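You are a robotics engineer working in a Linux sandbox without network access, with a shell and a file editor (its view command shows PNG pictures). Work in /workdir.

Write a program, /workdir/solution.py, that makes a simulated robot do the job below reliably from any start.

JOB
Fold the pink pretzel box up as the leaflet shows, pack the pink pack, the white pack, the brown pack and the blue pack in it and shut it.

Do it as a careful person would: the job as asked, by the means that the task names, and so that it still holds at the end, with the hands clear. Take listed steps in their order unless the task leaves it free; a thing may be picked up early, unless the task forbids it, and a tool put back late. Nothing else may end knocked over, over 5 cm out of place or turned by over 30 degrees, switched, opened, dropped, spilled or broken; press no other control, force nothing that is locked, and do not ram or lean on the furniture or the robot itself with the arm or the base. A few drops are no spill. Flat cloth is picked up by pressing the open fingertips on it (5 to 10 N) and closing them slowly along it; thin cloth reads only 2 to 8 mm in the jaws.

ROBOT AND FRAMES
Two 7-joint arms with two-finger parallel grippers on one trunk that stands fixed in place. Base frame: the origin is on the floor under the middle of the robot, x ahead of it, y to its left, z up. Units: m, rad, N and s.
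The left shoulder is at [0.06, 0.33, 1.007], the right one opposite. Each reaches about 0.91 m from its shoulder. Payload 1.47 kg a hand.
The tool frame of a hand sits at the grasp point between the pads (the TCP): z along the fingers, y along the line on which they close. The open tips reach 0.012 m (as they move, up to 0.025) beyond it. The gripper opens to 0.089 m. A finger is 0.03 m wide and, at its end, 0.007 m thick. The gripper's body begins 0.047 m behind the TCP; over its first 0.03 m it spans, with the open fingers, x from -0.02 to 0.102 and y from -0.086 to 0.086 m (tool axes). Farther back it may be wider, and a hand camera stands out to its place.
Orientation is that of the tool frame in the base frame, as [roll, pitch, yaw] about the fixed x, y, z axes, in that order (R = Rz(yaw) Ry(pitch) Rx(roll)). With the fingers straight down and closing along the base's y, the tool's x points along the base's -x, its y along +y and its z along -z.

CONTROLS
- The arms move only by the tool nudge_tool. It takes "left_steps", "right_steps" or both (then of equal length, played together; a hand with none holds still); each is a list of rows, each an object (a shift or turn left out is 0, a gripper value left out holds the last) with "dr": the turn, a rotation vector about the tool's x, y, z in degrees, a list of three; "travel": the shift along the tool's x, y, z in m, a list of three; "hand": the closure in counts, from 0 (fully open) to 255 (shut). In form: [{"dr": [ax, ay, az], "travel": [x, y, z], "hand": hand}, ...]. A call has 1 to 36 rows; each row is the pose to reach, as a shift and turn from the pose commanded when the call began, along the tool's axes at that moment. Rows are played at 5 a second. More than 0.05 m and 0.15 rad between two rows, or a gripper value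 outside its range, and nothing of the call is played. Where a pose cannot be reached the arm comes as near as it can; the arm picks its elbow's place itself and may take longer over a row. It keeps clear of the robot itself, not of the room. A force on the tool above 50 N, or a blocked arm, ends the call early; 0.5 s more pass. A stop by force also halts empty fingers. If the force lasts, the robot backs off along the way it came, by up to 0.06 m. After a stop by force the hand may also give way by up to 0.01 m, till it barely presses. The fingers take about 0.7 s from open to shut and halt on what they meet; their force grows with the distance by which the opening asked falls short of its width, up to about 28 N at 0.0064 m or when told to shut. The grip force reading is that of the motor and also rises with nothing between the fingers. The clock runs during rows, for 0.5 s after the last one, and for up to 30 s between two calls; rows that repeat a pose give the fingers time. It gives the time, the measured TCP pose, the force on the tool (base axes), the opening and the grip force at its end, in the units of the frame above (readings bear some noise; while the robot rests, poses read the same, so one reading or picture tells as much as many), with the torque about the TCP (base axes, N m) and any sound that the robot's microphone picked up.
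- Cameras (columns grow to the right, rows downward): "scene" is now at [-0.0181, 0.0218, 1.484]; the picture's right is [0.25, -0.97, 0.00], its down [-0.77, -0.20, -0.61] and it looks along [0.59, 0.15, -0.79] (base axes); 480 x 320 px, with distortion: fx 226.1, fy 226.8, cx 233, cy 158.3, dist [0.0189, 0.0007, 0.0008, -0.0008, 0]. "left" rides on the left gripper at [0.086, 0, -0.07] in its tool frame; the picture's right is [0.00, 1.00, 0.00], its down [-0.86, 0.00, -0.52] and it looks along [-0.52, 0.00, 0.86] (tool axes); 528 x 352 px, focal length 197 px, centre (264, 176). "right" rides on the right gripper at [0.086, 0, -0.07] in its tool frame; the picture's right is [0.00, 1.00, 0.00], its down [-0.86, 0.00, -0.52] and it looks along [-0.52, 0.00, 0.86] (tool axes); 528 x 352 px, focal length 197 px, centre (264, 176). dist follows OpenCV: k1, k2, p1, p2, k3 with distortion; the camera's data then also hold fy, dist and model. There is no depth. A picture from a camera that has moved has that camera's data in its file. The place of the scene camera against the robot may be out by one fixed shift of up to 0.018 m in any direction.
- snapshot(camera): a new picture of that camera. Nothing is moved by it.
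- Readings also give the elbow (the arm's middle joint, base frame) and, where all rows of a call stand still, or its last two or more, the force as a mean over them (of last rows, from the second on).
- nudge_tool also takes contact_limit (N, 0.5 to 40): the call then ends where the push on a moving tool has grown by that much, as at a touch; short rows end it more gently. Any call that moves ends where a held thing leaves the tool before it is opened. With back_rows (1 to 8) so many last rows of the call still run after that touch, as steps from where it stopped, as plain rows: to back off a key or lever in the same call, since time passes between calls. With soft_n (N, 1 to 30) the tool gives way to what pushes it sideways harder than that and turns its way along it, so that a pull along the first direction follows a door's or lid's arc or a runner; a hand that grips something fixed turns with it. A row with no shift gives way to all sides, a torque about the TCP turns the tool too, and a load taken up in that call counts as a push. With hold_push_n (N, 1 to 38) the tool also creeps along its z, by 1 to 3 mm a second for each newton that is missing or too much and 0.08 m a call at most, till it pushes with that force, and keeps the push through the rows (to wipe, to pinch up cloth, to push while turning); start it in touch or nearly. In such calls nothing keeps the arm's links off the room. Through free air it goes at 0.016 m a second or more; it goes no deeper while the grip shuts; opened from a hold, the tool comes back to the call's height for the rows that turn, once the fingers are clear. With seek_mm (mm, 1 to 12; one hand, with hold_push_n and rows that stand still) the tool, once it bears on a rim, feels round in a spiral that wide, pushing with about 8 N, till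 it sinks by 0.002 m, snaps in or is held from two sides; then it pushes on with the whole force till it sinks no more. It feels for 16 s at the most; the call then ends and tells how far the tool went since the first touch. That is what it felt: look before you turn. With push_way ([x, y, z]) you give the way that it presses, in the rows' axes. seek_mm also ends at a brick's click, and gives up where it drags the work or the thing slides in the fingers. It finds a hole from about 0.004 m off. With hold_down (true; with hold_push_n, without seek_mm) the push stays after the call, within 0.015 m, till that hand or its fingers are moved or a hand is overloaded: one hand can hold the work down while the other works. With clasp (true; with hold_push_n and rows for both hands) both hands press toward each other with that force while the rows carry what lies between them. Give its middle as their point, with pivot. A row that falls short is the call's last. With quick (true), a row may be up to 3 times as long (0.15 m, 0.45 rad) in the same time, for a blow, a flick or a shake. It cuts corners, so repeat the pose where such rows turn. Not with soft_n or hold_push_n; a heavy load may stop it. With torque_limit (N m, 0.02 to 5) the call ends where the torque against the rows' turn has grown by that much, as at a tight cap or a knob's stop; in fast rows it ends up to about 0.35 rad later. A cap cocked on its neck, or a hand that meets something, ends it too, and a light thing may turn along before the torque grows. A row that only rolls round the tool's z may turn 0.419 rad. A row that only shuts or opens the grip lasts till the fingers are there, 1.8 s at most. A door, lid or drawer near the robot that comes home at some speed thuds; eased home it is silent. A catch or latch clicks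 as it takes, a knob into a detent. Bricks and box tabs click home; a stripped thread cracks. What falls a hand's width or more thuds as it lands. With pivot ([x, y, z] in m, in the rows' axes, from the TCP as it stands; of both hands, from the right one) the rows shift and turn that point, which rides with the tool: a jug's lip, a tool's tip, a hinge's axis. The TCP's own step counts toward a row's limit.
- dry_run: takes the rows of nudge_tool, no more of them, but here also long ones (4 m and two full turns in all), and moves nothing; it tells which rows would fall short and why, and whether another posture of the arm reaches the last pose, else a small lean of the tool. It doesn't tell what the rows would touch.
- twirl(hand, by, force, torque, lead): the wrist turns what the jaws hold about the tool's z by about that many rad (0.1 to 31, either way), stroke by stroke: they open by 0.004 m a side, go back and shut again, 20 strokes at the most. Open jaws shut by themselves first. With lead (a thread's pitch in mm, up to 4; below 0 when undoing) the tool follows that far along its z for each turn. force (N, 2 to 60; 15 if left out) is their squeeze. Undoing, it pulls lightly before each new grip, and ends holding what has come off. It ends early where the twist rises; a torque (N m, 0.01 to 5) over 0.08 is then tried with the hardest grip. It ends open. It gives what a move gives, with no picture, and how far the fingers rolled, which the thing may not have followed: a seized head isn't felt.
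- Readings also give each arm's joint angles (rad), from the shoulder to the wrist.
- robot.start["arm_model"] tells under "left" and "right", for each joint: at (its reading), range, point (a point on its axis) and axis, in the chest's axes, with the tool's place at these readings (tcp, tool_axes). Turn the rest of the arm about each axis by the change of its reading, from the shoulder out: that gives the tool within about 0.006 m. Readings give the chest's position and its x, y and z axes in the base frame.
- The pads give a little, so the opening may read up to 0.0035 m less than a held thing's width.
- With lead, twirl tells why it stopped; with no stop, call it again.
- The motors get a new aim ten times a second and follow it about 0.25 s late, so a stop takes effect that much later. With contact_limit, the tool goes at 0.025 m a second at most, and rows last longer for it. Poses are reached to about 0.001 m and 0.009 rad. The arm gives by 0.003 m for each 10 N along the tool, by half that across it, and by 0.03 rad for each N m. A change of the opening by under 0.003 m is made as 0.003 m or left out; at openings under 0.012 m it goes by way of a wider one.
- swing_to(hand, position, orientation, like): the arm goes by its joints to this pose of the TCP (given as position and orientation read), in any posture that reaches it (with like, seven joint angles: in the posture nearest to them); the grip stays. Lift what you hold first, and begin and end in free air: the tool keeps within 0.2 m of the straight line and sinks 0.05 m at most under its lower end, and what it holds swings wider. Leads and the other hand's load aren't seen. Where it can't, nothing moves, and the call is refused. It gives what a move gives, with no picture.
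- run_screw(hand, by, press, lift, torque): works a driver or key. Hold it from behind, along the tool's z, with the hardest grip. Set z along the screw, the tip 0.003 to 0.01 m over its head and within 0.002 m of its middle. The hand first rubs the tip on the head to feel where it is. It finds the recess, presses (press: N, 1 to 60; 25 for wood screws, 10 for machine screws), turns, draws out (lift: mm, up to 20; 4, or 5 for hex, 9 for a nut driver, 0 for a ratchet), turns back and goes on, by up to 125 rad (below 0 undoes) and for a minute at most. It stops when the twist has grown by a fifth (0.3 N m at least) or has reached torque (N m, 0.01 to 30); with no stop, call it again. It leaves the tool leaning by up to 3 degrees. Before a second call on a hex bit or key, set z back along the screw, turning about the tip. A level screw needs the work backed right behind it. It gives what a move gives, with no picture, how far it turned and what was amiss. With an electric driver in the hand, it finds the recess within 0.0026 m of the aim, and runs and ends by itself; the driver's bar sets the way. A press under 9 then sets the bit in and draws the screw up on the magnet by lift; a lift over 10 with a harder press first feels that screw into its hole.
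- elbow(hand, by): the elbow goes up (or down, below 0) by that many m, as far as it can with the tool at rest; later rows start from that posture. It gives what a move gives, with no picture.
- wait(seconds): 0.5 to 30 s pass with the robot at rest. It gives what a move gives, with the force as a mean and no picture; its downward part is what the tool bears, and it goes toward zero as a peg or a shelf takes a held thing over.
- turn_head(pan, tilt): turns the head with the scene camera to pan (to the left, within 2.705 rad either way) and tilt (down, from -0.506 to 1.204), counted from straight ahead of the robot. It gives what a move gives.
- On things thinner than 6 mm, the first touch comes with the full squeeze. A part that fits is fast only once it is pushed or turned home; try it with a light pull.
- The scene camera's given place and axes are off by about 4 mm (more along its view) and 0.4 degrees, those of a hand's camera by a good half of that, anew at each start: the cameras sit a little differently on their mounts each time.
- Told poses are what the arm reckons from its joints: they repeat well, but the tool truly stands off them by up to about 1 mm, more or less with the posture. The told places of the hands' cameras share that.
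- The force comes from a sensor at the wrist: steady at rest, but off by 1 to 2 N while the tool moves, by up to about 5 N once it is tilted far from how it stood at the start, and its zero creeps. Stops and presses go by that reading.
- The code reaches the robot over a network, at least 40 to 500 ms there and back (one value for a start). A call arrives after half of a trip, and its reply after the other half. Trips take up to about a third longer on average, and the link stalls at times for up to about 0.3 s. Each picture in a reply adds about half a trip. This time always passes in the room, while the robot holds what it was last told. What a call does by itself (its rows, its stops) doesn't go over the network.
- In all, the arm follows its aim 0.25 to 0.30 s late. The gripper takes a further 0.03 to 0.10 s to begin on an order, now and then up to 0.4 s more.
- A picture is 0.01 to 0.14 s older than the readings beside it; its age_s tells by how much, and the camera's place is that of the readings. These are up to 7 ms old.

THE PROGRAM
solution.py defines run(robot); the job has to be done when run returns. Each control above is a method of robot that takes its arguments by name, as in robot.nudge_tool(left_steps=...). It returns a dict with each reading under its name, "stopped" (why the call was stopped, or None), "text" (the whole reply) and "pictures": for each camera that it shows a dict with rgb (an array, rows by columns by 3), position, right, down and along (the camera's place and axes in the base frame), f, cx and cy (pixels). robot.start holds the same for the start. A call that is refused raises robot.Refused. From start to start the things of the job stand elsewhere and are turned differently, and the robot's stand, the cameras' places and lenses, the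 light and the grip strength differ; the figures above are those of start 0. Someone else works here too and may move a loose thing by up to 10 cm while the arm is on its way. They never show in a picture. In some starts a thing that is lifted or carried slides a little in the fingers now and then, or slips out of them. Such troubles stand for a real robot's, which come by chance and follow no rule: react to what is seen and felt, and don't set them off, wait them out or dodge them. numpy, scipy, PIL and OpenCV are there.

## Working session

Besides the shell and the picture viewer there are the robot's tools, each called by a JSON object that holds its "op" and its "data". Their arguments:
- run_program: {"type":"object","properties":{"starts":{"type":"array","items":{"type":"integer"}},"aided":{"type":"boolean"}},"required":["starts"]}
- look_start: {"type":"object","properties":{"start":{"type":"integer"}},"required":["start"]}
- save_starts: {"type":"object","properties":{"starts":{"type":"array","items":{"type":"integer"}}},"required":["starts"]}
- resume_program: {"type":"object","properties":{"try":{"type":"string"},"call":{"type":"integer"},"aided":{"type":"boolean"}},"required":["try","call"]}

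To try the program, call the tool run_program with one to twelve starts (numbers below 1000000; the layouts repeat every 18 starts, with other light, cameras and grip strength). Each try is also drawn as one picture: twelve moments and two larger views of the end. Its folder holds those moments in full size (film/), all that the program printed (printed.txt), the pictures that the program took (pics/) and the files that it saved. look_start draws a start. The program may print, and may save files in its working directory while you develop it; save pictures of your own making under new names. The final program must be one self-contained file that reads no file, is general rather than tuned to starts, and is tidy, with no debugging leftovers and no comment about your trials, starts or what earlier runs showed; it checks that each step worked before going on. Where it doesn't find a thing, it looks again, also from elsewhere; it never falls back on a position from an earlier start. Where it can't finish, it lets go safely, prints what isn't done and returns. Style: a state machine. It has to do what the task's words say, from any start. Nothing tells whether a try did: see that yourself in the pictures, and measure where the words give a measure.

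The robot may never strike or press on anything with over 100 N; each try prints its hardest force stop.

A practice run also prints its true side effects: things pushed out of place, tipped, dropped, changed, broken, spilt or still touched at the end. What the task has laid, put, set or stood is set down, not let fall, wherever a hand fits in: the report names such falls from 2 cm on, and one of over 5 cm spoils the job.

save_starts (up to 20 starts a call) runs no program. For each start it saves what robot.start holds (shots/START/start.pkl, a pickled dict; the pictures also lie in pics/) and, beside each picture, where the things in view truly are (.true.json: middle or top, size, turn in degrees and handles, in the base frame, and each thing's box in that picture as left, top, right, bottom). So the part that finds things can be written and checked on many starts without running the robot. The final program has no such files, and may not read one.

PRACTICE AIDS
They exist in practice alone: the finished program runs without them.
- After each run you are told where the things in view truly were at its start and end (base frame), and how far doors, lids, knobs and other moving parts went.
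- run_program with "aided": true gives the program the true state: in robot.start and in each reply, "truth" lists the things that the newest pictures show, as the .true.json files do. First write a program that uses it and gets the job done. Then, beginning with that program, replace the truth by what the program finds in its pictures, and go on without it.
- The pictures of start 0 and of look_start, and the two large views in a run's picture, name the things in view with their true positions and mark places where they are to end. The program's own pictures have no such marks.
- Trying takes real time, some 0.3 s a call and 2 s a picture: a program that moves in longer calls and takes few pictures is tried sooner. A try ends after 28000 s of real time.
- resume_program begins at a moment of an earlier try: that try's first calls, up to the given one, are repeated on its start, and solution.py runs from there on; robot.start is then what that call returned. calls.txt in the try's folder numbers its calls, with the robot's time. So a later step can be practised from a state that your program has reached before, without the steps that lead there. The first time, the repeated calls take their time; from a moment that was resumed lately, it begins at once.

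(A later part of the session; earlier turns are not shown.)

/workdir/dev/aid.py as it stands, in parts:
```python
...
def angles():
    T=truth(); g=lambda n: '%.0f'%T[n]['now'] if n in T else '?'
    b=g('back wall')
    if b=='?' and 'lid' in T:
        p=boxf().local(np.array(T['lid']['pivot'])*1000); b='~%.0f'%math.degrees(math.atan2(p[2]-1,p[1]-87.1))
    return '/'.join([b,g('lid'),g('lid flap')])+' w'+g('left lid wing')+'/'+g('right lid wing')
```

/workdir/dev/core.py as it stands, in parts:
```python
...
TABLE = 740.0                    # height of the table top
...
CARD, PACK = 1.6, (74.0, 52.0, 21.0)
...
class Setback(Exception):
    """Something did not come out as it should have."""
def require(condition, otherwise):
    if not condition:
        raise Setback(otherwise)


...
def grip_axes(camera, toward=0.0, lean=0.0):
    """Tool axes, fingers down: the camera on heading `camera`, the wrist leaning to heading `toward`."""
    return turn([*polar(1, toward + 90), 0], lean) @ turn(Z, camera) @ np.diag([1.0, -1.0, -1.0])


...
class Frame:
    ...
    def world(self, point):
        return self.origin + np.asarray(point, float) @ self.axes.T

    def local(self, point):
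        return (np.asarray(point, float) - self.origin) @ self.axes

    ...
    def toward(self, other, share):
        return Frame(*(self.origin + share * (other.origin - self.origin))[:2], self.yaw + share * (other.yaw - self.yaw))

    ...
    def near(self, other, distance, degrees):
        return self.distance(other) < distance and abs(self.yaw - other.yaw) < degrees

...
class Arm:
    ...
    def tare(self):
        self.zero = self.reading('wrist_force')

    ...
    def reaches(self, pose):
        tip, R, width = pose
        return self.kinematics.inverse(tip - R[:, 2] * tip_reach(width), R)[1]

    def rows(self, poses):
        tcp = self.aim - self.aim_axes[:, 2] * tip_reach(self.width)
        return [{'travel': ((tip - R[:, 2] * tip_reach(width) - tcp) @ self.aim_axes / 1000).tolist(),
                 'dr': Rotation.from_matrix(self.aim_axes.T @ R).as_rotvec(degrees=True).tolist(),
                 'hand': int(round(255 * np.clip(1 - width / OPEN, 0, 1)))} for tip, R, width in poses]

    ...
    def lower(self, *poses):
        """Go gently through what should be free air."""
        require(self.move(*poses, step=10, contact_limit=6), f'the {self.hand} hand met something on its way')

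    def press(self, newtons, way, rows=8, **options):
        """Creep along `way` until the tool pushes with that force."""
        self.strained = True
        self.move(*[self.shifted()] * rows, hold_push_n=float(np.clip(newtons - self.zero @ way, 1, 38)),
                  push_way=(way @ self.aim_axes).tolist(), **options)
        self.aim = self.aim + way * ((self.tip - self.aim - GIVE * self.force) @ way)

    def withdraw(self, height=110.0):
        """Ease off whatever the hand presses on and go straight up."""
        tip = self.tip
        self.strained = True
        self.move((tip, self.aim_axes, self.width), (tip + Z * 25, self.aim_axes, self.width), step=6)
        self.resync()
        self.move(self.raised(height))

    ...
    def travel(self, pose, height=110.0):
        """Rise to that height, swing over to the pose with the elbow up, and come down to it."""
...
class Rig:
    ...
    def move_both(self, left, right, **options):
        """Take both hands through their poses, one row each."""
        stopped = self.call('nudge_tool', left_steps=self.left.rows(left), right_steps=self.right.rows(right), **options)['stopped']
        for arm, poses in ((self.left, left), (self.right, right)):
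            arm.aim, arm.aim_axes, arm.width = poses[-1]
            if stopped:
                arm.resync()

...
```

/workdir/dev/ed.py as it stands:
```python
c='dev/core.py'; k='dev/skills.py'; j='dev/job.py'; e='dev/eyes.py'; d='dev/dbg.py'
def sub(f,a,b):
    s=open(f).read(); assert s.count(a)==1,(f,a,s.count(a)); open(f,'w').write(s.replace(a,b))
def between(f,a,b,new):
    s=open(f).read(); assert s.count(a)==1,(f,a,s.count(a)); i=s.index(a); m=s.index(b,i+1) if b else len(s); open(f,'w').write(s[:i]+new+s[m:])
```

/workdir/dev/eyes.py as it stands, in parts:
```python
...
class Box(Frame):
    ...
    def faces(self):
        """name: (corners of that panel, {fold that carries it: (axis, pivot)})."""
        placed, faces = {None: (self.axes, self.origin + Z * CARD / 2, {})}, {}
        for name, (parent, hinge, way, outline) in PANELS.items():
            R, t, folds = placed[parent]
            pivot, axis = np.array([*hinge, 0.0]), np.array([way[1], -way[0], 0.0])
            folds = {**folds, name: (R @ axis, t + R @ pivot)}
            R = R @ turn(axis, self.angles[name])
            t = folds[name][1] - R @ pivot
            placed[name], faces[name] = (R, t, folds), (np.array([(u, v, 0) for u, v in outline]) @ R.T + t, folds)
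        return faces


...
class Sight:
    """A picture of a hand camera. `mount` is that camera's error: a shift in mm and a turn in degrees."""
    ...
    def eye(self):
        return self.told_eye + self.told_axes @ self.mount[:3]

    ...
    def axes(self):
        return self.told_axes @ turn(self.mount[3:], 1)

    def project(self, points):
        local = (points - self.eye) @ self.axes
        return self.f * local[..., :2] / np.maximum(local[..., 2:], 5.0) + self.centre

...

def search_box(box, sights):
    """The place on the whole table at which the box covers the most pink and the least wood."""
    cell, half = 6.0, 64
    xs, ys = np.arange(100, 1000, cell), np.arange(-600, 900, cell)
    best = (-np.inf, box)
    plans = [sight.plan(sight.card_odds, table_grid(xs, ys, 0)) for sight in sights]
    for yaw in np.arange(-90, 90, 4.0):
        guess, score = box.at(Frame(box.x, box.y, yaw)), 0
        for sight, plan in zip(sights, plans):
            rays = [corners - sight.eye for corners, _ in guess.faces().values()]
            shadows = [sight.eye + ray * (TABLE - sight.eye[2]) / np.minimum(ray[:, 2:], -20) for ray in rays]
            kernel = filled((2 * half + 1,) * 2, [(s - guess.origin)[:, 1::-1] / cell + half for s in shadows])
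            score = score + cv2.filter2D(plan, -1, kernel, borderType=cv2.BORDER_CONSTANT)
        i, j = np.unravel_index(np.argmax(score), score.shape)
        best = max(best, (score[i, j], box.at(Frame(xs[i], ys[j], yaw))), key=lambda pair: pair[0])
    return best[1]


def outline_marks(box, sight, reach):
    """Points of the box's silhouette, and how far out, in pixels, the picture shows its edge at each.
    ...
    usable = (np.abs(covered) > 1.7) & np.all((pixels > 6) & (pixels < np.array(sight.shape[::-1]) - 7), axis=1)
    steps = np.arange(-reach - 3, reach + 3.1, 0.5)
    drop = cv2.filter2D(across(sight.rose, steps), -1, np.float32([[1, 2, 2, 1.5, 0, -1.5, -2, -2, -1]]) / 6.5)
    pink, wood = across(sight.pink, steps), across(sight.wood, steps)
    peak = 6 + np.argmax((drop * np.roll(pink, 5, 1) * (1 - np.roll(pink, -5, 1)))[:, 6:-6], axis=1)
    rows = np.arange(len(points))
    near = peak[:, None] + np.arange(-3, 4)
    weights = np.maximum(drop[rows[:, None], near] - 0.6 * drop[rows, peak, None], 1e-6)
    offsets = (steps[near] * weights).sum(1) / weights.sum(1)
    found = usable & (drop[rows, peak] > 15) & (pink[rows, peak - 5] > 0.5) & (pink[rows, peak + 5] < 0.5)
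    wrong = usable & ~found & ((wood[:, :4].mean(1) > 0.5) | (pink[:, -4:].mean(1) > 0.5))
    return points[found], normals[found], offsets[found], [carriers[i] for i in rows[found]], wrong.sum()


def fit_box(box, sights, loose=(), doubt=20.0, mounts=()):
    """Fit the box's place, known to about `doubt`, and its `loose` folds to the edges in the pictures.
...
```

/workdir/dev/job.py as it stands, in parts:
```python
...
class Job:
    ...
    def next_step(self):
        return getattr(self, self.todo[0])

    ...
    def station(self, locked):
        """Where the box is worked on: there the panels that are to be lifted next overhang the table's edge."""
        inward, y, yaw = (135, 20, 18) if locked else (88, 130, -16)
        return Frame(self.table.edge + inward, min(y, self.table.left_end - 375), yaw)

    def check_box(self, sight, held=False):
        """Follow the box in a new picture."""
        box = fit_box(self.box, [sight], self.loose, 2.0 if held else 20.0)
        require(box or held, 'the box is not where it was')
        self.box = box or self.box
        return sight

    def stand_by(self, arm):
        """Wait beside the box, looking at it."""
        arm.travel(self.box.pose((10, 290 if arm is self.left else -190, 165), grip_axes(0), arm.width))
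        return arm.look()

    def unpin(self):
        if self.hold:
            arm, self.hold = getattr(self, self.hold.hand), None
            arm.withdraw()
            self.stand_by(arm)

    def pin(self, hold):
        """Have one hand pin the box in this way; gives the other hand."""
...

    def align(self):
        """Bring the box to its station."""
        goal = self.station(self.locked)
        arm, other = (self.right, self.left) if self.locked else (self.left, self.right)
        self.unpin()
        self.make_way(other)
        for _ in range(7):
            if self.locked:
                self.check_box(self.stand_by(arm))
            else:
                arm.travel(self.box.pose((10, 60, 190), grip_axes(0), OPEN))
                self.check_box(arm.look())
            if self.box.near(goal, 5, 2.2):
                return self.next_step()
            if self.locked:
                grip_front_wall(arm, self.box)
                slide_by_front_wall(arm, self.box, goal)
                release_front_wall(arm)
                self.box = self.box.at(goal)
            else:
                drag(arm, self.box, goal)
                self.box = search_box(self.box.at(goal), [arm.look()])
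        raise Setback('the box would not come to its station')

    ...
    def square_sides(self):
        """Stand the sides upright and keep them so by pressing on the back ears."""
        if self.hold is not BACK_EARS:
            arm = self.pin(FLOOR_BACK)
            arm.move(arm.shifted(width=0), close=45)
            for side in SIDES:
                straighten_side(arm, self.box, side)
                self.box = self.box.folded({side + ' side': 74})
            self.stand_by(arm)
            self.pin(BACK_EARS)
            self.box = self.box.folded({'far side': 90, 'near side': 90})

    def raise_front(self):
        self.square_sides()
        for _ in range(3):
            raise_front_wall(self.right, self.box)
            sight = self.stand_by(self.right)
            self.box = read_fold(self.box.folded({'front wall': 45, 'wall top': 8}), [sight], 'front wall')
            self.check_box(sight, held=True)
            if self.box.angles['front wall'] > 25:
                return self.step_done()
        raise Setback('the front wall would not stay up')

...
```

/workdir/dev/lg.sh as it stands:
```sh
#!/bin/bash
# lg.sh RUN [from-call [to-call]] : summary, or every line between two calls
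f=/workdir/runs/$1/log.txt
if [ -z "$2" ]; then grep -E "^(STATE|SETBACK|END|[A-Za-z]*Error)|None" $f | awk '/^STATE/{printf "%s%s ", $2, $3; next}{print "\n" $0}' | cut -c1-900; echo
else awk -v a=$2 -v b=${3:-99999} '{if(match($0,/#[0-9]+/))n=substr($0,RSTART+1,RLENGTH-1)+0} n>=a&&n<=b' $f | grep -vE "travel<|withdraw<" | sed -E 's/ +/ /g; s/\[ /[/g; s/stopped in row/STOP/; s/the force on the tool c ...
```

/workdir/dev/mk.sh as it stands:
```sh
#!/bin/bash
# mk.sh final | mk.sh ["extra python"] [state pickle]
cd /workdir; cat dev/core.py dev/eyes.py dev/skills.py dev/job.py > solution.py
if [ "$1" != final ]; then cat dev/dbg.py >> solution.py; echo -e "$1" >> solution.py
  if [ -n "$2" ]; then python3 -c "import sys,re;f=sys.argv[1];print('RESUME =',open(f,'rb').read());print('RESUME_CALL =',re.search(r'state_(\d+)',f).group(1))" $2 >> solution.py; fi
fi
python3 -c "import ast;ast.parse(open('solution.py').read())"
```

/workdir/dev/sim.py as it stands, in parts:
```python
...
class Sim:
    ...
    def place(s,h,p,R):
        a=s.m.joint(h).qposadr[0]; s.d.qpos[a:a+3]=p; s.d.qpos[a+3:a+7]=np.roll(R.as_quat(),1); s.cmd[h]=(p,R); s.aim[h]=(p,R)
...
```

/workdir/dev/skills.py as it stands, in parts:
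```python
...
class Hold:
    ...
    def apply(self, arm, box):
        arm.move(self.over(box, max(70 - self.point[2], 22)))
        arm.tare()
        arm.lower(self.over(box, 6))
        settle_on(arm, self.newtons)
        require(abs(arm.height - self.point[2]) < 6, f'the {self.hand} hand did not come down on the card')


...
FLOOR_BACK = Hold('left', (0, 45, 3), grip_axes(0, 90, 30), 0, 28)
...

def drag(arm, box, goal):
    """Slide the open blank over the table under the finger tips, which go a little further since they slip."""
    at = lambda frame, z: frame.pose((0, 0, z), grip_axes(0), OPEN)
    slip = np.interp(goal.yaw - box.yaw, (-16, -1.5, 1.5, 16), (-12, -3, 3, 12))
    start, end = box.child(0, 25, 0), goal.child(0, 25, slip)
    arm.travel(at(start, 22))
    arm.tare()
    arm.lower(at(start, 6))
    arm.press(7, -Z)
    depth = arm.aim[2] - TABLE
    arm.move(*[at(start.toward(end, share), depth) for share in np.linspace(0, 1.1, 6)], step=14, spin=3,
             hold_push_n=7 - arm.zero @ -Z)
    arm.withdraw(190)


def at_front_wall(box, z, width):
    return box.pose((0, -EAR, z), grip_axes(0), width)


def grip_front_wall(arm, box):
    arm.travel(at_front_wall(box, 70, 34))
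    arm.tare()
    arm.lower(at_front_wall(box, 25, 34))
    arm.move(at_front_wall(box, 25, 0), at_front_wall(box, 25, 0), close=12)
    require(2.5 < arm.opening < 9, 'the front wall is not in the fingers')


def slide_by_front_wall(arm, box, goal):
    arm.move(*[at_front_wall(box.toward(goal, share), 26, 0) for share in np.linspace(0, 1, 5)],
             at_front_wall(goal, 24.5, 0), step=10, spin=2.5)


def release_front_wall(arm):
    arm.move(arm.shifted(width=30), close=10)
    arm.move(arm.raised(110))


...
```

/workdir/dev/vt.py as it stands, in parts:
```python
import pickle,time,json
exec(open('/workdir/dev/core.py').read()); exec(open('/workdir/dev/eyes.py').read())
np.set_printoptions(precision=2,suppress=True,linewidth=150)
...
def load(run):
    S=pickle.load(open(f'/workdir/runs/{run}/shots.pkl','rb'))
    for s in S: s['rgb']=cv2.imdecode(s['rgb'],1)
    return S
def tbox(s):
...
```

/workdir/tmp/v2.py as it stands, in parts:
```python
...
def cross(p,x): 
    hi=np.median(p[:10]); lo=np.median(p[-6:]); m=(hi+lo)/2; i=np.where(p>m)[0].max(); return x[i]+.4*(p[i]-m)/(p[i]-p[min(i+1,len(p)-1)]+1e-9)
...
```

```bash
cd /workdir; cat > /tmp/p.py <<'E'
exec(open('/workdir/dev/vt.py').read())
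for run in ('047_start10','047_start6','047_start7'):
  S=load(run); rows=[]; obs=[]
  print(run,S[0]['f'],S[1]['f'],S[0]['cx'],S[0]['cy'])
  for i,s in list(enumerate(S))[:40]:
    t=tbox(s)
    if t is None or any(abs(a)>3 for a in t.angles.values()): continue
    m=[x for x in S if x['hand']==s['hand']][-1]['mount']
    g=Sight(s,m); p,n,o,_,w=outline_marks(t,g,5)
    if len(p)<10: continue
    px=g.project(p); sl=lambda mo:((g.project(p+mo)-px)*n).sum(-1)
    own=[sl(0*p-a) for a in g.axes.T]+[sl(-np.cross(a,p-g.eye)*.017453) for a in g.axes.T]+[((px-g.centre)*.01*n).sum(-1)]
    zero=[0*o]*7; l=t.local(p)
    J=np.stack((own+zero if s['hand']=='left' else zero+own)+[sl(l[:,:1]*.01*t.axes[:,0]),sl(l[:,1:2]*.01*t.axes[:,1]),sl(Z),np.ones(len(o)),sl(X),sl(Y)],1)
    rows.append(J); obs.append(o+J[:,:6]@m*(s['hand']=='left')+J[:,7:13]@m*(s['hand']=='right'))
  J=np.vstack(rows); o=np.concatenate(obs); x=np.zeros(J.shape[1])
  for sc in (5,3,1,.7,.7):
    W=J.T/(1+((o-J@x)/sc)**2); H=W@J+np.eye(len(x))*.05; x=np.linalg.solve(H,W@o)
  print(' L',x[:7],'\n R',x[7:14],'\n su% sv% z swell x y',x[14:],'sd',np.sqrt(np.diag(np.linalg.inv(H)))[[2,6,9,13,14,15,16]]*.5,np.median(abs(o-J@x)))
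E
python3 /tmp/p.py
```

```text
047_start10 197.3 197.3 264.0 176.0
 L [ 0.21  2.7   1.17 -0.1   0.1   0.12 -0.61] 
 R [-2.07 -0.24  2.84  0.18  0.02 -0.18 -0.3 ] 
 su% sv% z swell x y [ 0.22  0.43  2.1   0.43 -0.01 -0.22] sd [0.21 0.07 0.18 0.09 0.05 0.02 0.15] 0.2073214893957389
047_start6 197.3 197.3 264.0 176.0
 L [-1.24  1.23  3.91 -0.02  0.4  -0.18 -0.13] 
 R [ 0.57  0.96  0.87 -0.15 -0.19 -0.06  0.55] 
 su% sv% z swell x y [-0.13  0.11  1.76  0.43  1.05 -0.58] sd [0.19 0.08 0.17 0.07 0.03 0.02 0.17] 0.20577525514804695
047_start7 197.3 197.3 264.0 176.0
 L [-1.88 -0.72  2.33 -0.08  0.03  0.14  0.18] 
 R [ 1.32  0.19 -3.69 -0.25  0.02 -0.15  0.78] 
 su% sv% z swell x y [-0.17 -0.06  1.17  0.65  0.39 -0.22] sd [0.18 0.07 0.27 0.1  0.04 0.03 0.21] 0.2237817470200376
```

```bash
cd /workdir; cat > /tmp/p.py <<'E'
src=open('/workdir/dev/vt.py').read()
for z,sw in ((0.8,0),(1.6,0.45),(2.4,0.45),(0,0.45)):
  exec(src); ey=open('/workdir/dev/eyes.py').read().replace('Z * CARD / 2',f'Z * {z}').replace('/ weights.sum(1)',f'/ weights.sum(1) - {sw}'); exec(ey)
  print(z,sw)
  for run in ('047_start10','047_start6','047_start7'):
    S=load(run); M={'left':np.zeros(6),'right':np.zeros(6)}
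    G=[Sight(s,M[s['hand']]) for s in S[:5]]; t=tbox(S[0]); b=fit_box(t,G,mounts=(M['left'],M['right']))
    out=[]
    for i,s in list(enumerate(S))[5:36]:
      t=tbox(s)
      if t is None: continue
      g=Sight(s,M[s['hand']]); b=fit_box(t,[g])
      if b is None: continue
      out.append([s['hand']=='left',t.local(g.eye)[1],*t.local(b.origin)[:2]])
    o=np.array(out); print('  ',M['left'][2].round(1),M['right'][2].round(1),'L',o[(o[:,0]==1)&(o[:,1]<150),2:].mean(0),'L far',o[(o[:,0]==1)&(o[:,1]>150),2:].mean(0),'R',o[o[:,0]==0,2:].mean(0),'rms',np.sqrt((o[:,2:]**2).mean()).round(2))
E
python3 /tmp/p.py
```

```text
0.8 0
   3.6 6.2 L [-0.95 -0.26] L far [0.07 1.18] R [-1.12 -1.87] rms 1.46
   7.0 4.9 L [ 0.3  -0.21] L far [ 2.3 -0.5] R [ 0.09 -1.14] rms 0.91
   5.7 1.5 L [-0.5   0.13] L far [1.8  0.72] R [-0.06 -1.56] rms 1.08
1.6 0.45
   1.4 3.7 L [-0.64 -0.19] L far [-0.02  0.65] R [-0.67 -1.14] rms 0.9
   4.6 2.9 L [ 0.92 -0.48] L far [ 1.23 -0.6 ] R [ 0.35 -0.49] rms 0.71
   3.3 -1.0 L [0.33 0.09] L far [0.97 0.52] R [ 0.19 -0.63] rms 0.7
2.4 0.45
   0.7 3.0 L [-0.53 -0.25] L far [-0.03  0.54] R [-0.52 -1.26] rms 0.91
   3.9 2.2 L [ 0.98 -0.59] L far [ 0.9  -0.57] R [ 0.42 -0.67] rms 0.76
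   2.6 -1.7 L [0.42 0.07] L far [0.81 0.5 ] R [ 0.27 -0.64] rms 0.68
0 0.45
   2.7 5.1 L [-0.83 -0.11] L far [-0.03  0.85] R [-1.   -0.94] rms 0.97
   6.0 4.3 L [ 0.84 -0.25] L far [ 1.92 -0.69] R [ 0.24 -0.15] rms 0.72
   4.7 0.5 L [0.13 0.15] L far [1.28 0.55] R [ 0.01 -0.63] rms 0.75
```

```bash
cd /workdir; python3 - <<'E'
exec(open('dev/ed.py').read())
sub(e,'Z * CARD / 2','Z * CARD')
sub(e,'/ weights.sum(1)','/ weights.sum(1) - BLOOM')
sub(e,'''def search_box(''','''BLOOM = 0.45                     # pixels by which the card looks larger than it is


def search_box(''')
between(k,'def drag(','def at_front_wall(','''def drag(rig, box, goal):
    """Slide the open blank under the tips of both hands, which go a little further since they slip."""
    def at(arm, place, z):
        if arm is rig.left:
            return place.world((0, 200, z)), grip_axes(0), 0.0
        return place.world((0, -170, z)), grip_axes(10, 190, lean), 0.0
    for lean in (0, 15, 30):
        if all(rig.right.reaches(at(rig.right, place, z)) for place in (box, goal) for z in (0, 110)):
            break
    arms = (rig.left, rig.right)
    for arm in arms:
        arm.travel(at(arm, box, 22))
        arm.tare()
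        arm.lower(at(arm, box, 6))
    for arm in arms:
        arm.press(8, -Z, hold_down=True)
    way = max(8, *(np.linalg.norm(at(arm, goal, 0)[0] - at(arm, box, 0)[0]) for arm in arms))
    places = [box.toward(goal, share) for share in np.linspace(0, 1.15 + 5 / way, min(36, 4 + int(way / 10)))]
    rig.move_both(*[[at(arm, place, arm.aim[2] - TABLE) for place in places] for arm in arms], hold_push_n=8)
    for arm in arms:
        arm.withdraw()


''')
sub(k,"require(abs(arm.height - self.point[2]) < 6,","require(-15 < arm.height - self.point[2] < 6,")
between(j,"    def align(","    # ---",'''    def align(self):
        """Bring the box to its station."""
        goal = self.station(self.locked)
        self.unpin()
        self.check_box(self.stand_by(self.left))
        for _ in range(6):
            if self.box.near(goal, 5, 2):
                return self.next_step()
            if self.locked:
                grip_front_wall(self.right, self.box)
                slide_by_front_wall(self.right, self.box, goal)
                release_front_wall(self.right)
            else:
                drag(self.rig, self.box, goal)
            self.box = self.box.at(goal)
            sight = self.stand_by(self.left)
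            self.box = search_box(self.box, [sight])
            self.check_box(sight)
        raise Setback('the box would not come to its station')

''')
E
dev/mk.sh "MAX_FAILS=1"
```

```text
(no output)
```

{"op": "run_program", "data": {"starts": [6,10,7], "aided": true}}

```text
start 6: the program ran to its end; ended at 518 s after 323 calls; force stops 0; side effects: wb box right back ear is still touched; wb box left back ear is still touched; picture: runs/049_start6/film.png
truly, at the start (base frame, m): pink pretzel box middle [0.459, 0.251, 0.741], turned 15.0 degrees; pink pack middle [0.372, 0.011, 0.75], turned -150.0 degrees; pink pretzel box inside top [0.459, 0.252, 0.742], turned 15.0 degrees; white pack middle [0.387, -0.109, 0.75], turned -71.0 degrees; brown pack middle [0.482, -0.025, 0.75], turned -97.0 degrees; blue pack middle [0.652, -0.03, 0.75], turned 96.0 degrees; pink pretzel box back wall middle [0.43, 0.362, 0.741], turned to -0.0 degrees (shut 90.0, open 0.0); pink pretzel box right side middle [0.566, 0.279, 0.741], turned to -0.0 degrees (shut 90.0, open 0.0); pink pretzel box left side middle [0.352, 0.223, 0.741], turned to -0.0 degrees (shut 90.0, open 0.0); pink pretzel box right back ear middle [0.537, 0.389, 0.741], turned to 0.0 degrees (shut 90.0, open 0.0); pink pretzel box left back ear middle [0.324, 0.333, 0.741], turned to 0.0 degrees (shut 90.0, open 0.0); pink pretzel box front wall middle [0.488, 0.141, 0.741], turned to -0.0 degrees (shut 90.0, open 0.0); pink pretzel box wall top middle [0.496, 0.112, 0.741], turned to -0.0 degrees (shut 90.0, open 0.0); pink pretzel box right front ear middle [0.595, 0.169, 0.741], turned to -0.0 degrees (shut 90.0, open 0.0); pink pretzel box left front ear middle [0.381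, 0.113, 0.741], turned to -0.0 degrees (shut 90.0, open 0.0); pink pretzel box lid middle [0.402, 0.469, 0.741], turned to 0.0 degrees (shut 90.0, open 0.0)
truly, at the end (base frame, m): pink pretzel box middle [0.387, 0.131, 0.741], turned -15.0 degrees; pink pack middle [0.375, -0.479, 0.75], turned 180.0 degrees; pink pretzel box inside top [0.387, 0.132, 0.742], turned -15.0 degrees; white pack middle [0.349, -0.215, 0.75], turned -89.0 degrees; brown pack middle [0.524, -0.482, 0.75], turned 178.0 degrees; blue pack middle [0.376, -0.622, 0.75], turned 90.0 degrees; pink pretzel box back wall middle [0.416, 0.241, 0.741], turned to 0.3 degrees (shut 90.0, open 0.0); pink pretzel box left back ear middle [0.358, 0.233, 0.767], turned to 77.8 degrees (shut 90.0, open 0.0); pink pretzel box right back ear middle [0.463, 0.205, 0.767], turned to 77.3 degrees (shut 90.0, open 0.0); pink pretzel box left side middle [0.307, 0.153, 0.769], turned to 91.5 degrees (shut 90.0, open 0.0); pink pretzel box right side middle [0.467, 0.11, 0.769], turned to 91.5 degrees (shut 90.0, open 0.0); pink pretzel box lid middle [0.445, 0.348, 0.741], turned to 0.0 degrees (shut 90.0, open 0.0); pink pretzel box inner wall middle [0.345, -0.027, 0.764], turned to 1.3 degrees (shut 90.0, open 0.0); pink pretzel box left lid wing middle [0.348, 0.378, 0.741], turned to 0.0 degrees (shut 90.0, open 0.0); pink pretzel box wall top middle [0.35, -0.007, 0.744], turned to 43.6 degrees (shut 90.0, open 0.0); pink pretzel box right lid wing middle [0.544, 0.325, 0.741], turned to 0.0 degrees (shut 90.0, open 0.0)
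truly, parts that move: pink pretzel box back wall turns from 90 (shut) to 0 (open) degrees: -0 at the start, -0 to 4.9 on the way, 0.3 at the end; pink pretzel box right side turns from 90 (shut) to 0 (open) degrees: -0 at the start, -0 to 141.4 on the way, 91.5 at the end; pink pretzel box left side turns from 90 (shut) to 0 (open) degrees: -0 at the start, -0 to 144.7 on the way, 91.5 at the end; pink pretzel box right back ear turns from 90 (shut) to 0 (open) degrees: 0 at the start, -5.7 to 163.3 on the way, 77.3 at the end; pink pretzel box left back ear turns from 90 (shut) to 0 (open) degrees: 0 at the start, -12.3 to 163.7 on the way, 77.8 at the end; pink pretzel box front wall turns from 90 (shut) to 0 (open) degrees: -0 at the start, -3 to 0.1 on the way, -0.4 at the end; pink pretzel box wall top turns from 90 (shut) to 0 (open) degrees: -0 at the start, -0.1 to 54.3 on the way, 43.6 at the end; pink pretzel box right front ear turns from 90 (shut) to 0 (open) degrees: -0 at the start, -5.8 to 162.7 on the way, 83.2 at the end
SETBACK raise_front: the front wall would not stay up
SETBACK  ~~~~~^^
  File "solution.py", line 989, in run
    state = state()
  File "solution.py", line 1428, in g
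    except Setback as e: log('SETBACK', name, e); print('SETBACK', end=' '); FAILS.append(1); assert len(FAILS) <= MAX_FAILS, 'too many'; raise
                                                                                                     ^^^^^^^^^^^^^^^^^^^^^^^
AssertionError: too many

start 10: the program ran to its end; ended at 573 s after 308 calls; force stops 0; side effects: wb box right back ear is still touched; wb box left back ear is still touched; picture: runs/049_start10/film.png
truly, at the start (base frame, m): pink pretzel box middle [0.629, 0.169, 0.741], turned -26.0 degrees; pink pack middle [0.518, -0.025, 0.752], turned 7.0 degrees; pink pretzel box inside top [0.629, 0.17, 0.742], turned -26.0 degrees; white pack middle [0.562, -0.132, 0.75], turned -93.0 degrees; brown pack middle [0.778, -0.045, 0.75], turned -6.0 degrees; blue pack middle [0.679, -0.076, 0.75], turned -123.0 degrees; pink pretzel box left side middle [0.529, 0.217, 0.741], turned to 0.0 degrees (shut 90.0, open 0.0); pink pretzel box left back ear middle [0.579, 0.319, 0.741], turned to 0.0 degrees (shut 90.0, open 0.0); pink pretzel box back wall middle [0.679, 0.271, 0.741], turned to -0.0 degrees (shut 90.0, open 0.0); pink pretzel box left front ear middle [0.479, 0.115, 0.741], turned to -0.0 degrees (shut 90.0, open 0.0); pink pretzel box front wall middle [0.578, 0.066, 0.741], turned to -0.0 degrees (shut 90.0, open 0.0); pink pretzel box right side middle [0.728, 0.12, 0.741], turned to -0.0 degrees (shut 90.0, open 0.0); pink pretzel box right back ear middle [0.777, 0.222, 0.741], turned to 0.0 degrees (shut 90.0, open 0.0); pink pretzel box left lid wing middle [0.637, 0.419, 0.741], turned to 0.0 degrees (shut 90.0, open 0.0); pink pretzel box lid middle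 [0.727, 0.371, 0.741], turned to 0.0 degrees (shut 90.0, open 0.0); pink pretzel box wall top middle [0.566, 0.04, 0.741], turned to -0.0 degrees (shut 90.0, open 0.0)
truly, at the end (base frame, m): pink pretzel box middle [0.532, 0.133, 0.741], turned -17.0 degrees; pink pack middle [0.496, -0.26, 0.75], turned -90.0 degrees; pink pretzel box inside top [0.532, 0.134, 0.742], turned -17.0 degrees; white pack middle [0.54, -0.495, 0.75], turned -89.0 degrees; brown pack middle [0.499, -0.378, 0.75], turned 0.0 degrees; blue pack middle [0.68, -0.481, 0.75], turned -179.0 degrees; pink pretzel box back wall middle [0.566, 0.241, 0.741], turned to 0.0 degrees (shut 90.0, open 0.0); pink pretzel box left back ear middle [0.507, 0.232, 0.767], turned to 85.4 degrees (shut 90.0, open 0.0); pink pretzel box right back ear middle [0.61, 0.199, 0.767], turned to 85.5 degrees (shut 90.0, open 0.0); pink pretzel box left side middle [0.453, 0.157, 0.768], turned to 91.5 degrees (shut 90.0, open 0.0); pink pretzel box right side middle [0.611, 0.108, 0.768], turned to 91.5 degrees (shut 90.0, open 0.0); pink pretzel box lid middle [0.599, 0.347, 0.741], turned to -0.0 degrees (shut 90.0, open 0.0); pink pretzel box inner wall middle [0.482, -0.026, 0.76], turned to 1.2 degrees (shut 90.0, open 0.0); pink pretzel box left lid wing middle [0.504, 0.381, 0.741], turned to 0.0 degrees (shut 90.0, open 0.0); pink pretzel box right lid wing middle [0.697, 0.32, 0.741], turned to 0.0 degrees (shut 90.0, open 0.0); pink pretzel box wall top middle [0.489, -0.004, 0.742], turned to 36.3 degrees (shut 90.0, open 0.0)
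truly, parts that move: pink pretzel box left side turns from 90 (shut) to 0 (open) degrees: 0 at the start, 0 to 143.6 on the way, 91.5 at the end; pink pretzel box left back ear turns from 90 (shut) to 0 (open) degrees: 0 at the start, -9.8 to 165.9 on the way, 85.4 at the end; pink pretzel box back wall turns from 90 (shut) to 0 (open) degrees: -0 at the start, -0 to 0.9 on the way, 0 at the end; pink pretzel box left front ear turns from 90 (shut) to 0 (open) degrees: -0 at the start, -9.8 to 164.7 on the way, 84.5 at the end; pink pretzel box front wall turns from 90 (shut) to 0 (open) degrees: -0 at the start, -1.6 to 0.1 on the way, -0.1 at the end; pink pretzel box right side turns from 90 (shut) to 0 (open) degrees: -0 at the start, -0 to 143.7 on the way, 91.5 at the end; pink pretzel box right back ear turns from 90 (shut) to 0 (open) degrees: 0 at the start, -9.8 to 165.6 on the way, 85.5 at the end; pink pretzel box left lid wing turns from 90 (shut) to 0 (open) degrees: 0 at the start, 0 to 0 on the way, 0 at the end
SETBACK raise_front: the front wall would not stay up
SETBACK  ~~~~~^^
  File "solution.py", line 989, in run
    state = state()
  File "solution.py", line 1428, in g
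    except Setback as e: log('SETBACK', name, e); print('SETBACK', end=' '); FAILS.append(1); assert len(FAILS) <= MAX_FAILS, 'too many'; raise
                                                                                                     ^^^^^^^^^^^^^^^^^^^^^^^
AssertionError: too many

start 7: the program ran to its end; ended at 460 s after 295 calls; force stops 0; side effects: wb box right back ear is still touched; wb box left back ear is still touched; picture: runs/049_start7/film.png
truly, at the start (base frame, m): pink pretzel box middle [0.465, 0.055, 0.741], turned 6.0 degrees; pink pack middle [0.476, -0.217, 0.75], turned -96.0 degrees; pink pretzel box inside top [0.465, 0.056, 0.742], turned 6.0 degrees; white pack middle [0.384, -0.176, 0.75], turned 12.0 degrees; brown pack middle [0.593, -0.194, 0.75], turned 177.0 degrees; blue pack middle [0.692, -0.148, 0.75], turned -115.0 degrees; pink pretzel box left side middle [0.355, 0.044, 0.741], turned to -0.0 degrees (shut 90.0, open 0.0); pink pretzel box left front ear middle [0.366, -0.069, 0.741], turned to 0.0 degrees (shut 90.0, open 0.0); pink pretzel box left back ear middle [0.344, 0.157, 0.741], turned to 0.0 degrees (shut 90.0, open 0.0); pink pretzel box front wall middle [0.476, -0.059, 0.741], turned to -0.0 degrees (shut 90.0, open 0.0); pink pretzel box back wall middle [0.454, 0.168, 0.741], turned to -0.0 degrees (shut 90.0, open 0.0); pink pretzel box wall top middle [0.479, -0.088, 0.741], turned to -0.0 degrees (shut 90.0, open 0.0); pink pretzel box inner wall middle [0.481, -0.117, 0.741], turned to -0.0 degrees (shut 90.0, open 0.0); pink pretzel box right side middle [0.575, 0.065, 0.741], turned to 0.0 degrees (shut 90.0, open 0.0); pink pretzel box right front ear middle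 [0.586, -0.048, 0.741], turned to -0.0 degrees (shut 90.0, open 0.0); pink pretzel box right back ear middle [0.564, 0.178, 0.741], turned to 0.0 degrees (shut 90.0, open 0.0)
truly, at the end (base frame, m): pink pretzel box middle [0.439, 0.084, 0.741], turned -14.0 degrees; pink pack middle [0.476, -0.217, 0.75], turned -96.0 degrees; pink pretzel box inside top [0.44, 0.085, 0.742], turned -14.0 degrees; white pack middle [0.395, -0.336, 0.75], turned -90.0 degrees; brown pack middle [0.595, -0.28, 0.75], turned -179.0 degrees; pink pretzel box left back ear middle [0.409, 0.182, 0.767], turned to 84.2 degrees (shut 90.0, open 0.0); pink pretzel box back wall middle [0.468, 0.194, 0.741], turned to 0.0 degrees (shut 90.0, open 0.0); pink pretzel box right back ear middle [0.514, 0.155, 0.767], turned to 83.6 degrees (shut 90.0, open 0.0); pink pretzel box left side middle [0.359, 0.104, 0.768], turned to 91.5 degrees (shut 90.0, open 0.0); pink pretzel box right side middle [0.52, 0.063, 0.768], turned to 91.5 degrees (shut 90.0, open 0.0); pink pretzel box lid middle [0.495, 0.301, 0.741], turned to -0.0 degrees (shut 90.0, open 0.0); pink pretzel box inner wall middle [0.398, -0.077, 0.761], turned to 1.2 degrees (shut 90.0, open 0.0); pink pretzel box left lid wing middle [0.398, 0.33, 0.741], turned to 0.0 degrees (shut 90.0, open 0.0); pink pretzel box wall top middle [0.404, -0.055, 0.743], turned to 37.7 degrees (shut 90.0, open 0.0); pink pretzel box right lid wing middle [0.595, 0.28, 0.741], turned to 0.0 degrees (shut 90.0, open 0.0); pink pretzel box left front ear middle [0.365, 0.012, 0.767], turned to 83.2 degrees (shut 90.0, open 0.0)
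truly, parts that move: pink pretzel box left side turns from 90 (shut) to 0 (open) degrees: -0 at the start, -0 to 145.2 on the way, 91.5 at the end; pink pretzel box left front ear turns from 90 (shut) to 0 (open) degrees: 0 at the start, -12.9 to 164 on the way, 83.2 at the end; pink pretzel box left back ear turns from 90 (shut) to 0 (open) degrees: 0 at the start, -12.8 to 163.8 on the way, 84.2 at the end; pink pretzel box front wall turns from 90 (shut) to 0 (open) degrees: -0 at the start, -1.9 to -0 on the way, -0.1 at the end; pink pretzel box back wall turns from 90 (shut) to 0 (open) degrees: -0 at the start, -0 to 1.6 on the way, 0 at the end; pink pretzel box wall top turns from 90 (shut) to 0 (open) degrees: -0 at the start, -0.1 to 37.7 on the way, 37.7 at the end; pink pretzel box inner wall turns from 90 (shut) to 0 (open) degrees: -0 at the start, -0.8 to 1.2 on the way, 1.2 at the end; pink pretzel box right side turns from 90 (shut) to 0 (open) degrees: 0 at the start, 0 to 141.4 on the way, 91.5 at the end
SETBACK raise_front: the front wall would not stay up
SETBACK  ~~~~~^^
  File "solution.py", line 989, in run
    state = state()
  File "solution.py", line 1428, in g
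    except Setback as e: log('SETBACK', name, e); print('SETBACK', end=' '); FAILS.append(1); assert len(FAILS) <= MAX_FAILS, 'too many'; raise
                                                                                                     ^^^^^^^^^^^^^^^^^^^^^^^
AssertionError: too many
```

```bash
cd /workdir; for s in 6 7 10; do dev/lg.sh 049_start$s; done;  grep -E "FIT|scoop|raise_front_wall|READ.*front wall" runs/049_start7/log.txt | sed -n '3,7p;18,42p' | sed -E 's/ +/ /g' | cut -c1-130; sed -n '/^def carry/,/^def /p;/^def raise_front/,/^def /p' dev/old/skills.py; sed -n '/^def straddle/,/^def hold_ears/p' dev/old/skills.py | head -50
```

```text
survey#0 clear#13 clear#26 clear#39 clear#52 clear#65 clear#78 align#78 fold_sides#111 fold_ears#142 raise_front#186 
SETBACK raise_front the front wall would not stay up
survey#246 clear#254 align#254 raise_front#256 
SETBACK raise_front the front wall would not stay up

AssertionError: too many

END 517.5 ['raise_front', 'lock_front', 'raise_back', 'fold_wings', 'fill', 'shut']

survey#0 clear#13 clear#26 clear#39 align#39 fold_sides#72 fold_ears#114 raise_front#158 
SETBACK raise_front the front wall would not stay up
survey#218 clear#226 align#226 raise_front#228 
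SETBACK raise_front the front wall would not stay up

AssertionError: too many

END 460.3 ['raise_front', 'lock_front', 'raise_back', 'fold_wings', 'fill', 'shut']

survey#0 clear#13 clear#26 clear#39 clear#52 clear#65 clear#78 align#78 fold_sides#97 fold_ears#127 raise_front#171 
SETBACK raise_front the front wall would not stay up
survey#231 clear#239 align#239 raise_front#241 
SETBACK raise_front the front wall would not stay up

AssertionError: too many

END 572.2 ['raise_front', 'lock_front', 'raise_back', 'fold_wings', 'fill', 'shut']

 FIT [9] [465 55 5.4] [134, 135] err [0.5 0.5] -0.2 
 FIT [10] [448 80 -9.7] [129, 131] err [0.2 1.2] 0.1 
 FIT [11] [442 82 -14.5] [130, 130] err [1.1 1. ] 0.3 
 FIT [12] [441 82 -14.5] [134, 134] err [0.5 1. ] 0.3 
 FIT [13] [441 82 -14.6] [135, 135] err [0.6 0.8] 0.0 
 FIT [27] [437 83 -14.5] [132, 132] err [-0.3 -0.4] 0.1 fs=74(73) fbe=84(83) ffe=84(82) ns=78(75) nbe=81(84) nfe=84(83) 
 FIT [28] [438 82 -14.5] [179, 179] err [ 0. -0.3] -0.2 fs=88(92) fbe=84(84) ffe=84(82) ns=94(92) nbe=85(85) nfe=84(83) 
 #190 t298 r scoop<raise_front_wall [ -64.5 -167.2 110.5] F[-0.6 0. 0. ] w0.0 
 #191 t300 r travel<scoop [ -64.4 -163.7 25.6] F[-0.6 -0.1 0.1] w88.7 
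 #192 t302 r lower<scoop [ -64.5 -164.6 5.5] F[0.1 0. 0. ] w88.7 
 #193 t303 r scoop<raise_front_wall [ -64.2 -154.7 4.8] F[-0.4 -1.7 -0.2] w88.7 
 #194 t308 r scoop<raise_front_wall [-64.7 -23.1 93.4] F[ 0.1 -0.1 -0.2] w88.7 nbe=87 fbe=86 wt=38 
 #195 t311 r raise_front_wall<raise_front [ -64.1 -152.7 130.6] F[0.2 0.1 0.1] w88.7 
 READ [29] front wall 20.0 
 FIT [29] [439 83 -14.4] [137, 141] err [-0.5 0.4] -0.3 fw=8 wt=27(38) fs=92(91) fbe=84(86) ffe=84 ns=92(92) nbe=89(87) nfe=84(83)
 #198 t314 r scoop<raise_front_wall [ -63.7 -167.9 109.8] F[ 0.1 0.2 -0.1] w88.7 
 #199 t315 r travel<scoop [ -63.9 -167. 37.3] F[-0. 0.1 0.1] w88.7 
 #200 t317 r lower<scoop [ -63.8 -165. 5.3] F[ 0.1 0. -0.2] w88.7 
 #201 t318 r scoop<raise_front_wall [ -64. -154.1 5. ] F[-0. -0.2 -0.4] w88.7 
 #202 t323 r scoop<raise_front_wall [-64.5 -23. 92.8] F[ 0. -0.2 0.1] w88.7 
 #203 t326 r raise_front_wall<raise_front [ -64.6 -152.9 130.3] F[ 0.1 0. -0.2] w88.7 
 READ [30] front wall 24.0 
 FIT [30] [439 83 -14.4] [166, 170] err [0.1 0.2] 0.2 fw=10 wt=28(38) fs=88(91) fbe=84(86) ffe=84 ns=92(92) nbe=90(87) nfe=84(83) 
 #206 t328 r scoop<raise_front_wall [ -64. -167.3 110. ] F[-0. 0.2 0. ] w88.7 
 #207 t330 r travel<scoop [ -64.3 -167.5 37.2] F[-0.2 0.6 0. ] w88.7 
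 #208 t332 r lower<scoop [ -64.3 -165.1 5.6] F[ 0. -0.5 -0.1] w88.7 
 #209 t332 r scoop<raise_front_wall [ -64.1 -153.7 5.1] F[ 0.2 -0.7 -0.2] w88.7 
 #210 t337 r scoop<raise_front_wall [-64.1 -23.3 92.9] F[ 0.2 -0.6 -0.1] w88.7 
 #211 t341 r raise_front_wall<raise_front [ -64.2 -152.9 129.9] F[ 0. -0.4 -0.1] w88.7 
 READ [31] front wall 24.0 
def straddle(hinge, camera, wall, inner, along, lean, width=None):
    """The inner finger's tip on the inner wall, the outer one's on the front wall, for those two headings."""
    top = min(inner - wall - 12, 90)
    tip = chain_end((54, 4.7, along), (wall, top, inner - wall - top))
    tip += 0.8 * np.array([math.sin(math.radians(inner)), 1 - math.cos(math.radians(inner))])
    normal = np.array([math.sin(math.radians(wall)), -math.cos(math.radians(wall))])
    across = np.array([math.cos(math.radians(lean)), -math.sin(math.radians(lean))])
    if width is None:
        width = (0.8 - (tip - (0, 0.8)) @ normal) / (across @ normal)
    return outer_pad(hinge, camera, *(tip + across * width), lean, width)


def roll_front(arm, hinge, camera=90):
    at = lambda r, z, lean=4.0, width=OPEN: outer_pad(hinge, camera, r, z, lean, width)
    arm.move(at(130, 70, 20, 0), at(130, 25, 45, 0), step=20)
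    arm.move(at(122, 11, 45, 0), at(90, 12, 45, 0), step=8)
    yield
    for state in ((20, 58, 30, 45, 0), (40, 85, 32, 45, 0), (65, 115, 32, 45, 30), (83, 140, 32, 45, 46), (89, 165, 33, 43), (90, 190, 35, 36), (90, 215, 36, 25), (90, 240, 36, 12), (90, 258, 36, 4), (90, 270, 36, 0)):
        arm.move(straddle(hinge, camera, *state), step=8, close=6)
        yield
    arm.move(at(8, 18, 0, 22))
    yield
    arm.move(at(8, 90, 0, 22))
    yield


def raise_side(arm, box, su, v):
    """Push a side that has sagged outward upright again."""
    at = lambda u, z: box.pose((su * (u + PAD), v, z), grip_axes(0))
    arm.move(at(124, 85), at(124, 36), step=25)
    arm.move(at(86, 36), at(104, 40), step=10)
    arm.move(at(108, 85))


def hold_ears(arm, box, newtons=16):
```

```bash
cd /workdir; python3 - <<'E'
exec(open('dev/ed.py').read())
sub(j,'''        self.square_sides()
        for _ in range(3):
''','''        self.pin(FLOOR_BACK)
        for _ in range(3):
''')
E
dev/mk.sh "MAX_FAILS=0" runs/049_start7/state_158_raise_front.pkl
```

```text
(no output)
```

{"op": "resume_program", "data": {"try": "049_start7", "call": 158, "aided": true}}

```text
start 7: the program ran to its end; ended at 382 s after 74 calls; force stops 0; side effects: wb box right back ear is still touched; wb box left back ear is still touched; picture: runs/050_start7/film.png
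truly, at the start (base frame, m): pink pretzel box middle [0.465, 0.055, 0.741], turned 6.0 degrees; pink pack middle [0.476, -0.217, 0.75], turned -96.0 degrees; pink pretzel box inside top [0.465, 0.056, 0.742], turned 6.0 degrees; white pack middle [0.384, -0.176, 0.75], turned 12.0 degrees; brown pack middle [0.593, -0.194, 0.75], turned 177.0 degrees; blue pack middle [0.692, -0.148, 0.75], turned -115.0 degrees; pink pretzel box left side middle [0.355, 0.044, 0.741], turned to -0.0 degrees (shut 90.0, open 0.0); pink pretzel box left front ear middle [0.366, -0.069, 0.741], turned to 0.0 degrees (shut 90.0, open 0.0); pink pretzel box left back ear middle [0.344, 0.157, 0.741], turned to 0.0 degrees (shut 90.0, open 0.0); pink pretzel box front wall middle [0.476, -0.059, 0.741], turned to -0.0 degrees (shut 90.0, open 0.0); pink pretzel box back wall middle [0.454, 0.168, 0.741], turned to -0.0 degrees (shut 90.0, open 0.0); pink pretzel box wall top middle [0.479, -0.088, 0.741], turned to -0.0 degrees (shut 90.0, open 0.0); pink pretzel box inner wall middle [0.481, -0.117, 0.741], turned to -0.0 degrees (shut 90.0, open 0.0); pink pretzel box right side middle [0.575, 0.065, 0.741], turned to 0.0 degrees (shut 90.0, open 0.0); pink pretzel box right front ear middle [0.586, -0.048, 0.741], turned to -0.0 degrees (shut 90.0, open 0.0); pink pretzel box right back ear middle [0.564, 0.178, 0.741], turned to 0.0 degrees (shut 90.0, open 0.0)
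truly, at the end (base frame, m): pink pretzel box middle [0.441, 0.083, 0.741], turned -14.0 degrees; pink pack middle [0.476, -0.217, 0.75], turned -96.0 degrees; pink pretzel box inside top [0.442, 0.084, 0.742], turned -14.0 degrees; white pack middle [0.395, -0.336, 0.75], turned -90.0 degrees; brown pack middle [0.595, -0.28, 0.75], turned -179.0 degrees; pink pretzel box left back ear middle [0.41, 0.181, 0.767], turned to 84.0 degrees (shut 90.0, open 0.0); pink pretzel box back wall middle [0.469, 0.194, 0.741], turned to 0.0 degrees (shut 90.0, open 0.0); pink pretzel box right back ear middle [0.515, 0.155, 0.767], turned to 83.7 degrees (shut 90.0, open 0.0); pink pretzel box left side middle [0.361, 0.103, 0.768], turned to 91.5 degrees (shut 90.0, open 0.0); pink pretzel box right side middle [0.522, 0.063, 0.768], turned to 91.5 degrees (shut 90.0, open 0.0); pink pretzel box lid middle [0.496, 0.301, 0.741], turned to -0.0 degrees (shut 90.0, open 0.0); pink pretzel box inner wall middle [0.417, -0.013, 0.798], turned to 63.5 degrees (shut 90.0, open 0.0); pink pretzel box wall top middle [0.411, -0.037, 0.784], turned to 41.5 degrees (shut 90.0, open 0.0); pink pretzel box left lid wing middle [0.398, 0.329, 0.741], turned to 0.0 degrees (shut 90.0, open 0.0); pink pretzel box left front ear middle [0.369, 0.014, 0.767], turned to 90.1 degrees (shut 90.0, open 0.0); pink pretzel box right lid wing middle [0.595, 0.28, 0.741], turned to 0.0 degrees (shut 90.0, open 0.0)
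truly, parts that move: pink pretzel box left side turns from 90 (shut) to 0 (open) degrees: -0 at the start, -0 to 145.2 on the way, 91.5 at the end; pink pretzel box left front ear turns from 90 (shut) to 0 (open) degrees: 0 at the start, -12.9 to 164 on the way, 90.1 at the end; pink pretzel box left back ear turns from 90 (shut) to 0 (open) degrees: 0 at the start, -12.8 to 163.8 on the way, 84 at the end; pink pretzel box front wall turns from 90 (shut) to 0 (open) degrees: -0 at the start, -0 to 96.7 on the way, 48.2 at the end; pink pretzel box back wall turns from 90 (shut) to 0 (open) degrees: -0 at the start, -0 to 0.3 on the way, 0 at the end; pink pretzel box wall top turns from 90 (shut) to 0 (open) degrees: -0 at the start, -0.1 to 72.5 on the way, 41.5 at the end; pink pretzel box inner wall turns from 90 (shut) to 0 (open) degrees: -0 at the start, -0 to 108.2 on the way, 63.5 at the end; pink pretzel box right side turns from 90 (shut) to 0 (open) degrees: 0 at the start, 0 to 141.4 on the way, 91.5 at the end
SETBACK  ~~~~~^^
  File "solution.py", line 989, in run
    state = state()
  File "solution.py", line 1428, in g
    except Setback as e: log('SETBACK', name, e); print('SETBACK', end=' '); FAILS.append(1); assert len(FAILS) <= MAX_FAILS, 'too many'; raise
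                                                                                                     ^^^^^^^^^^^^^^^^^^^^^^^
AssertionError: too many
```

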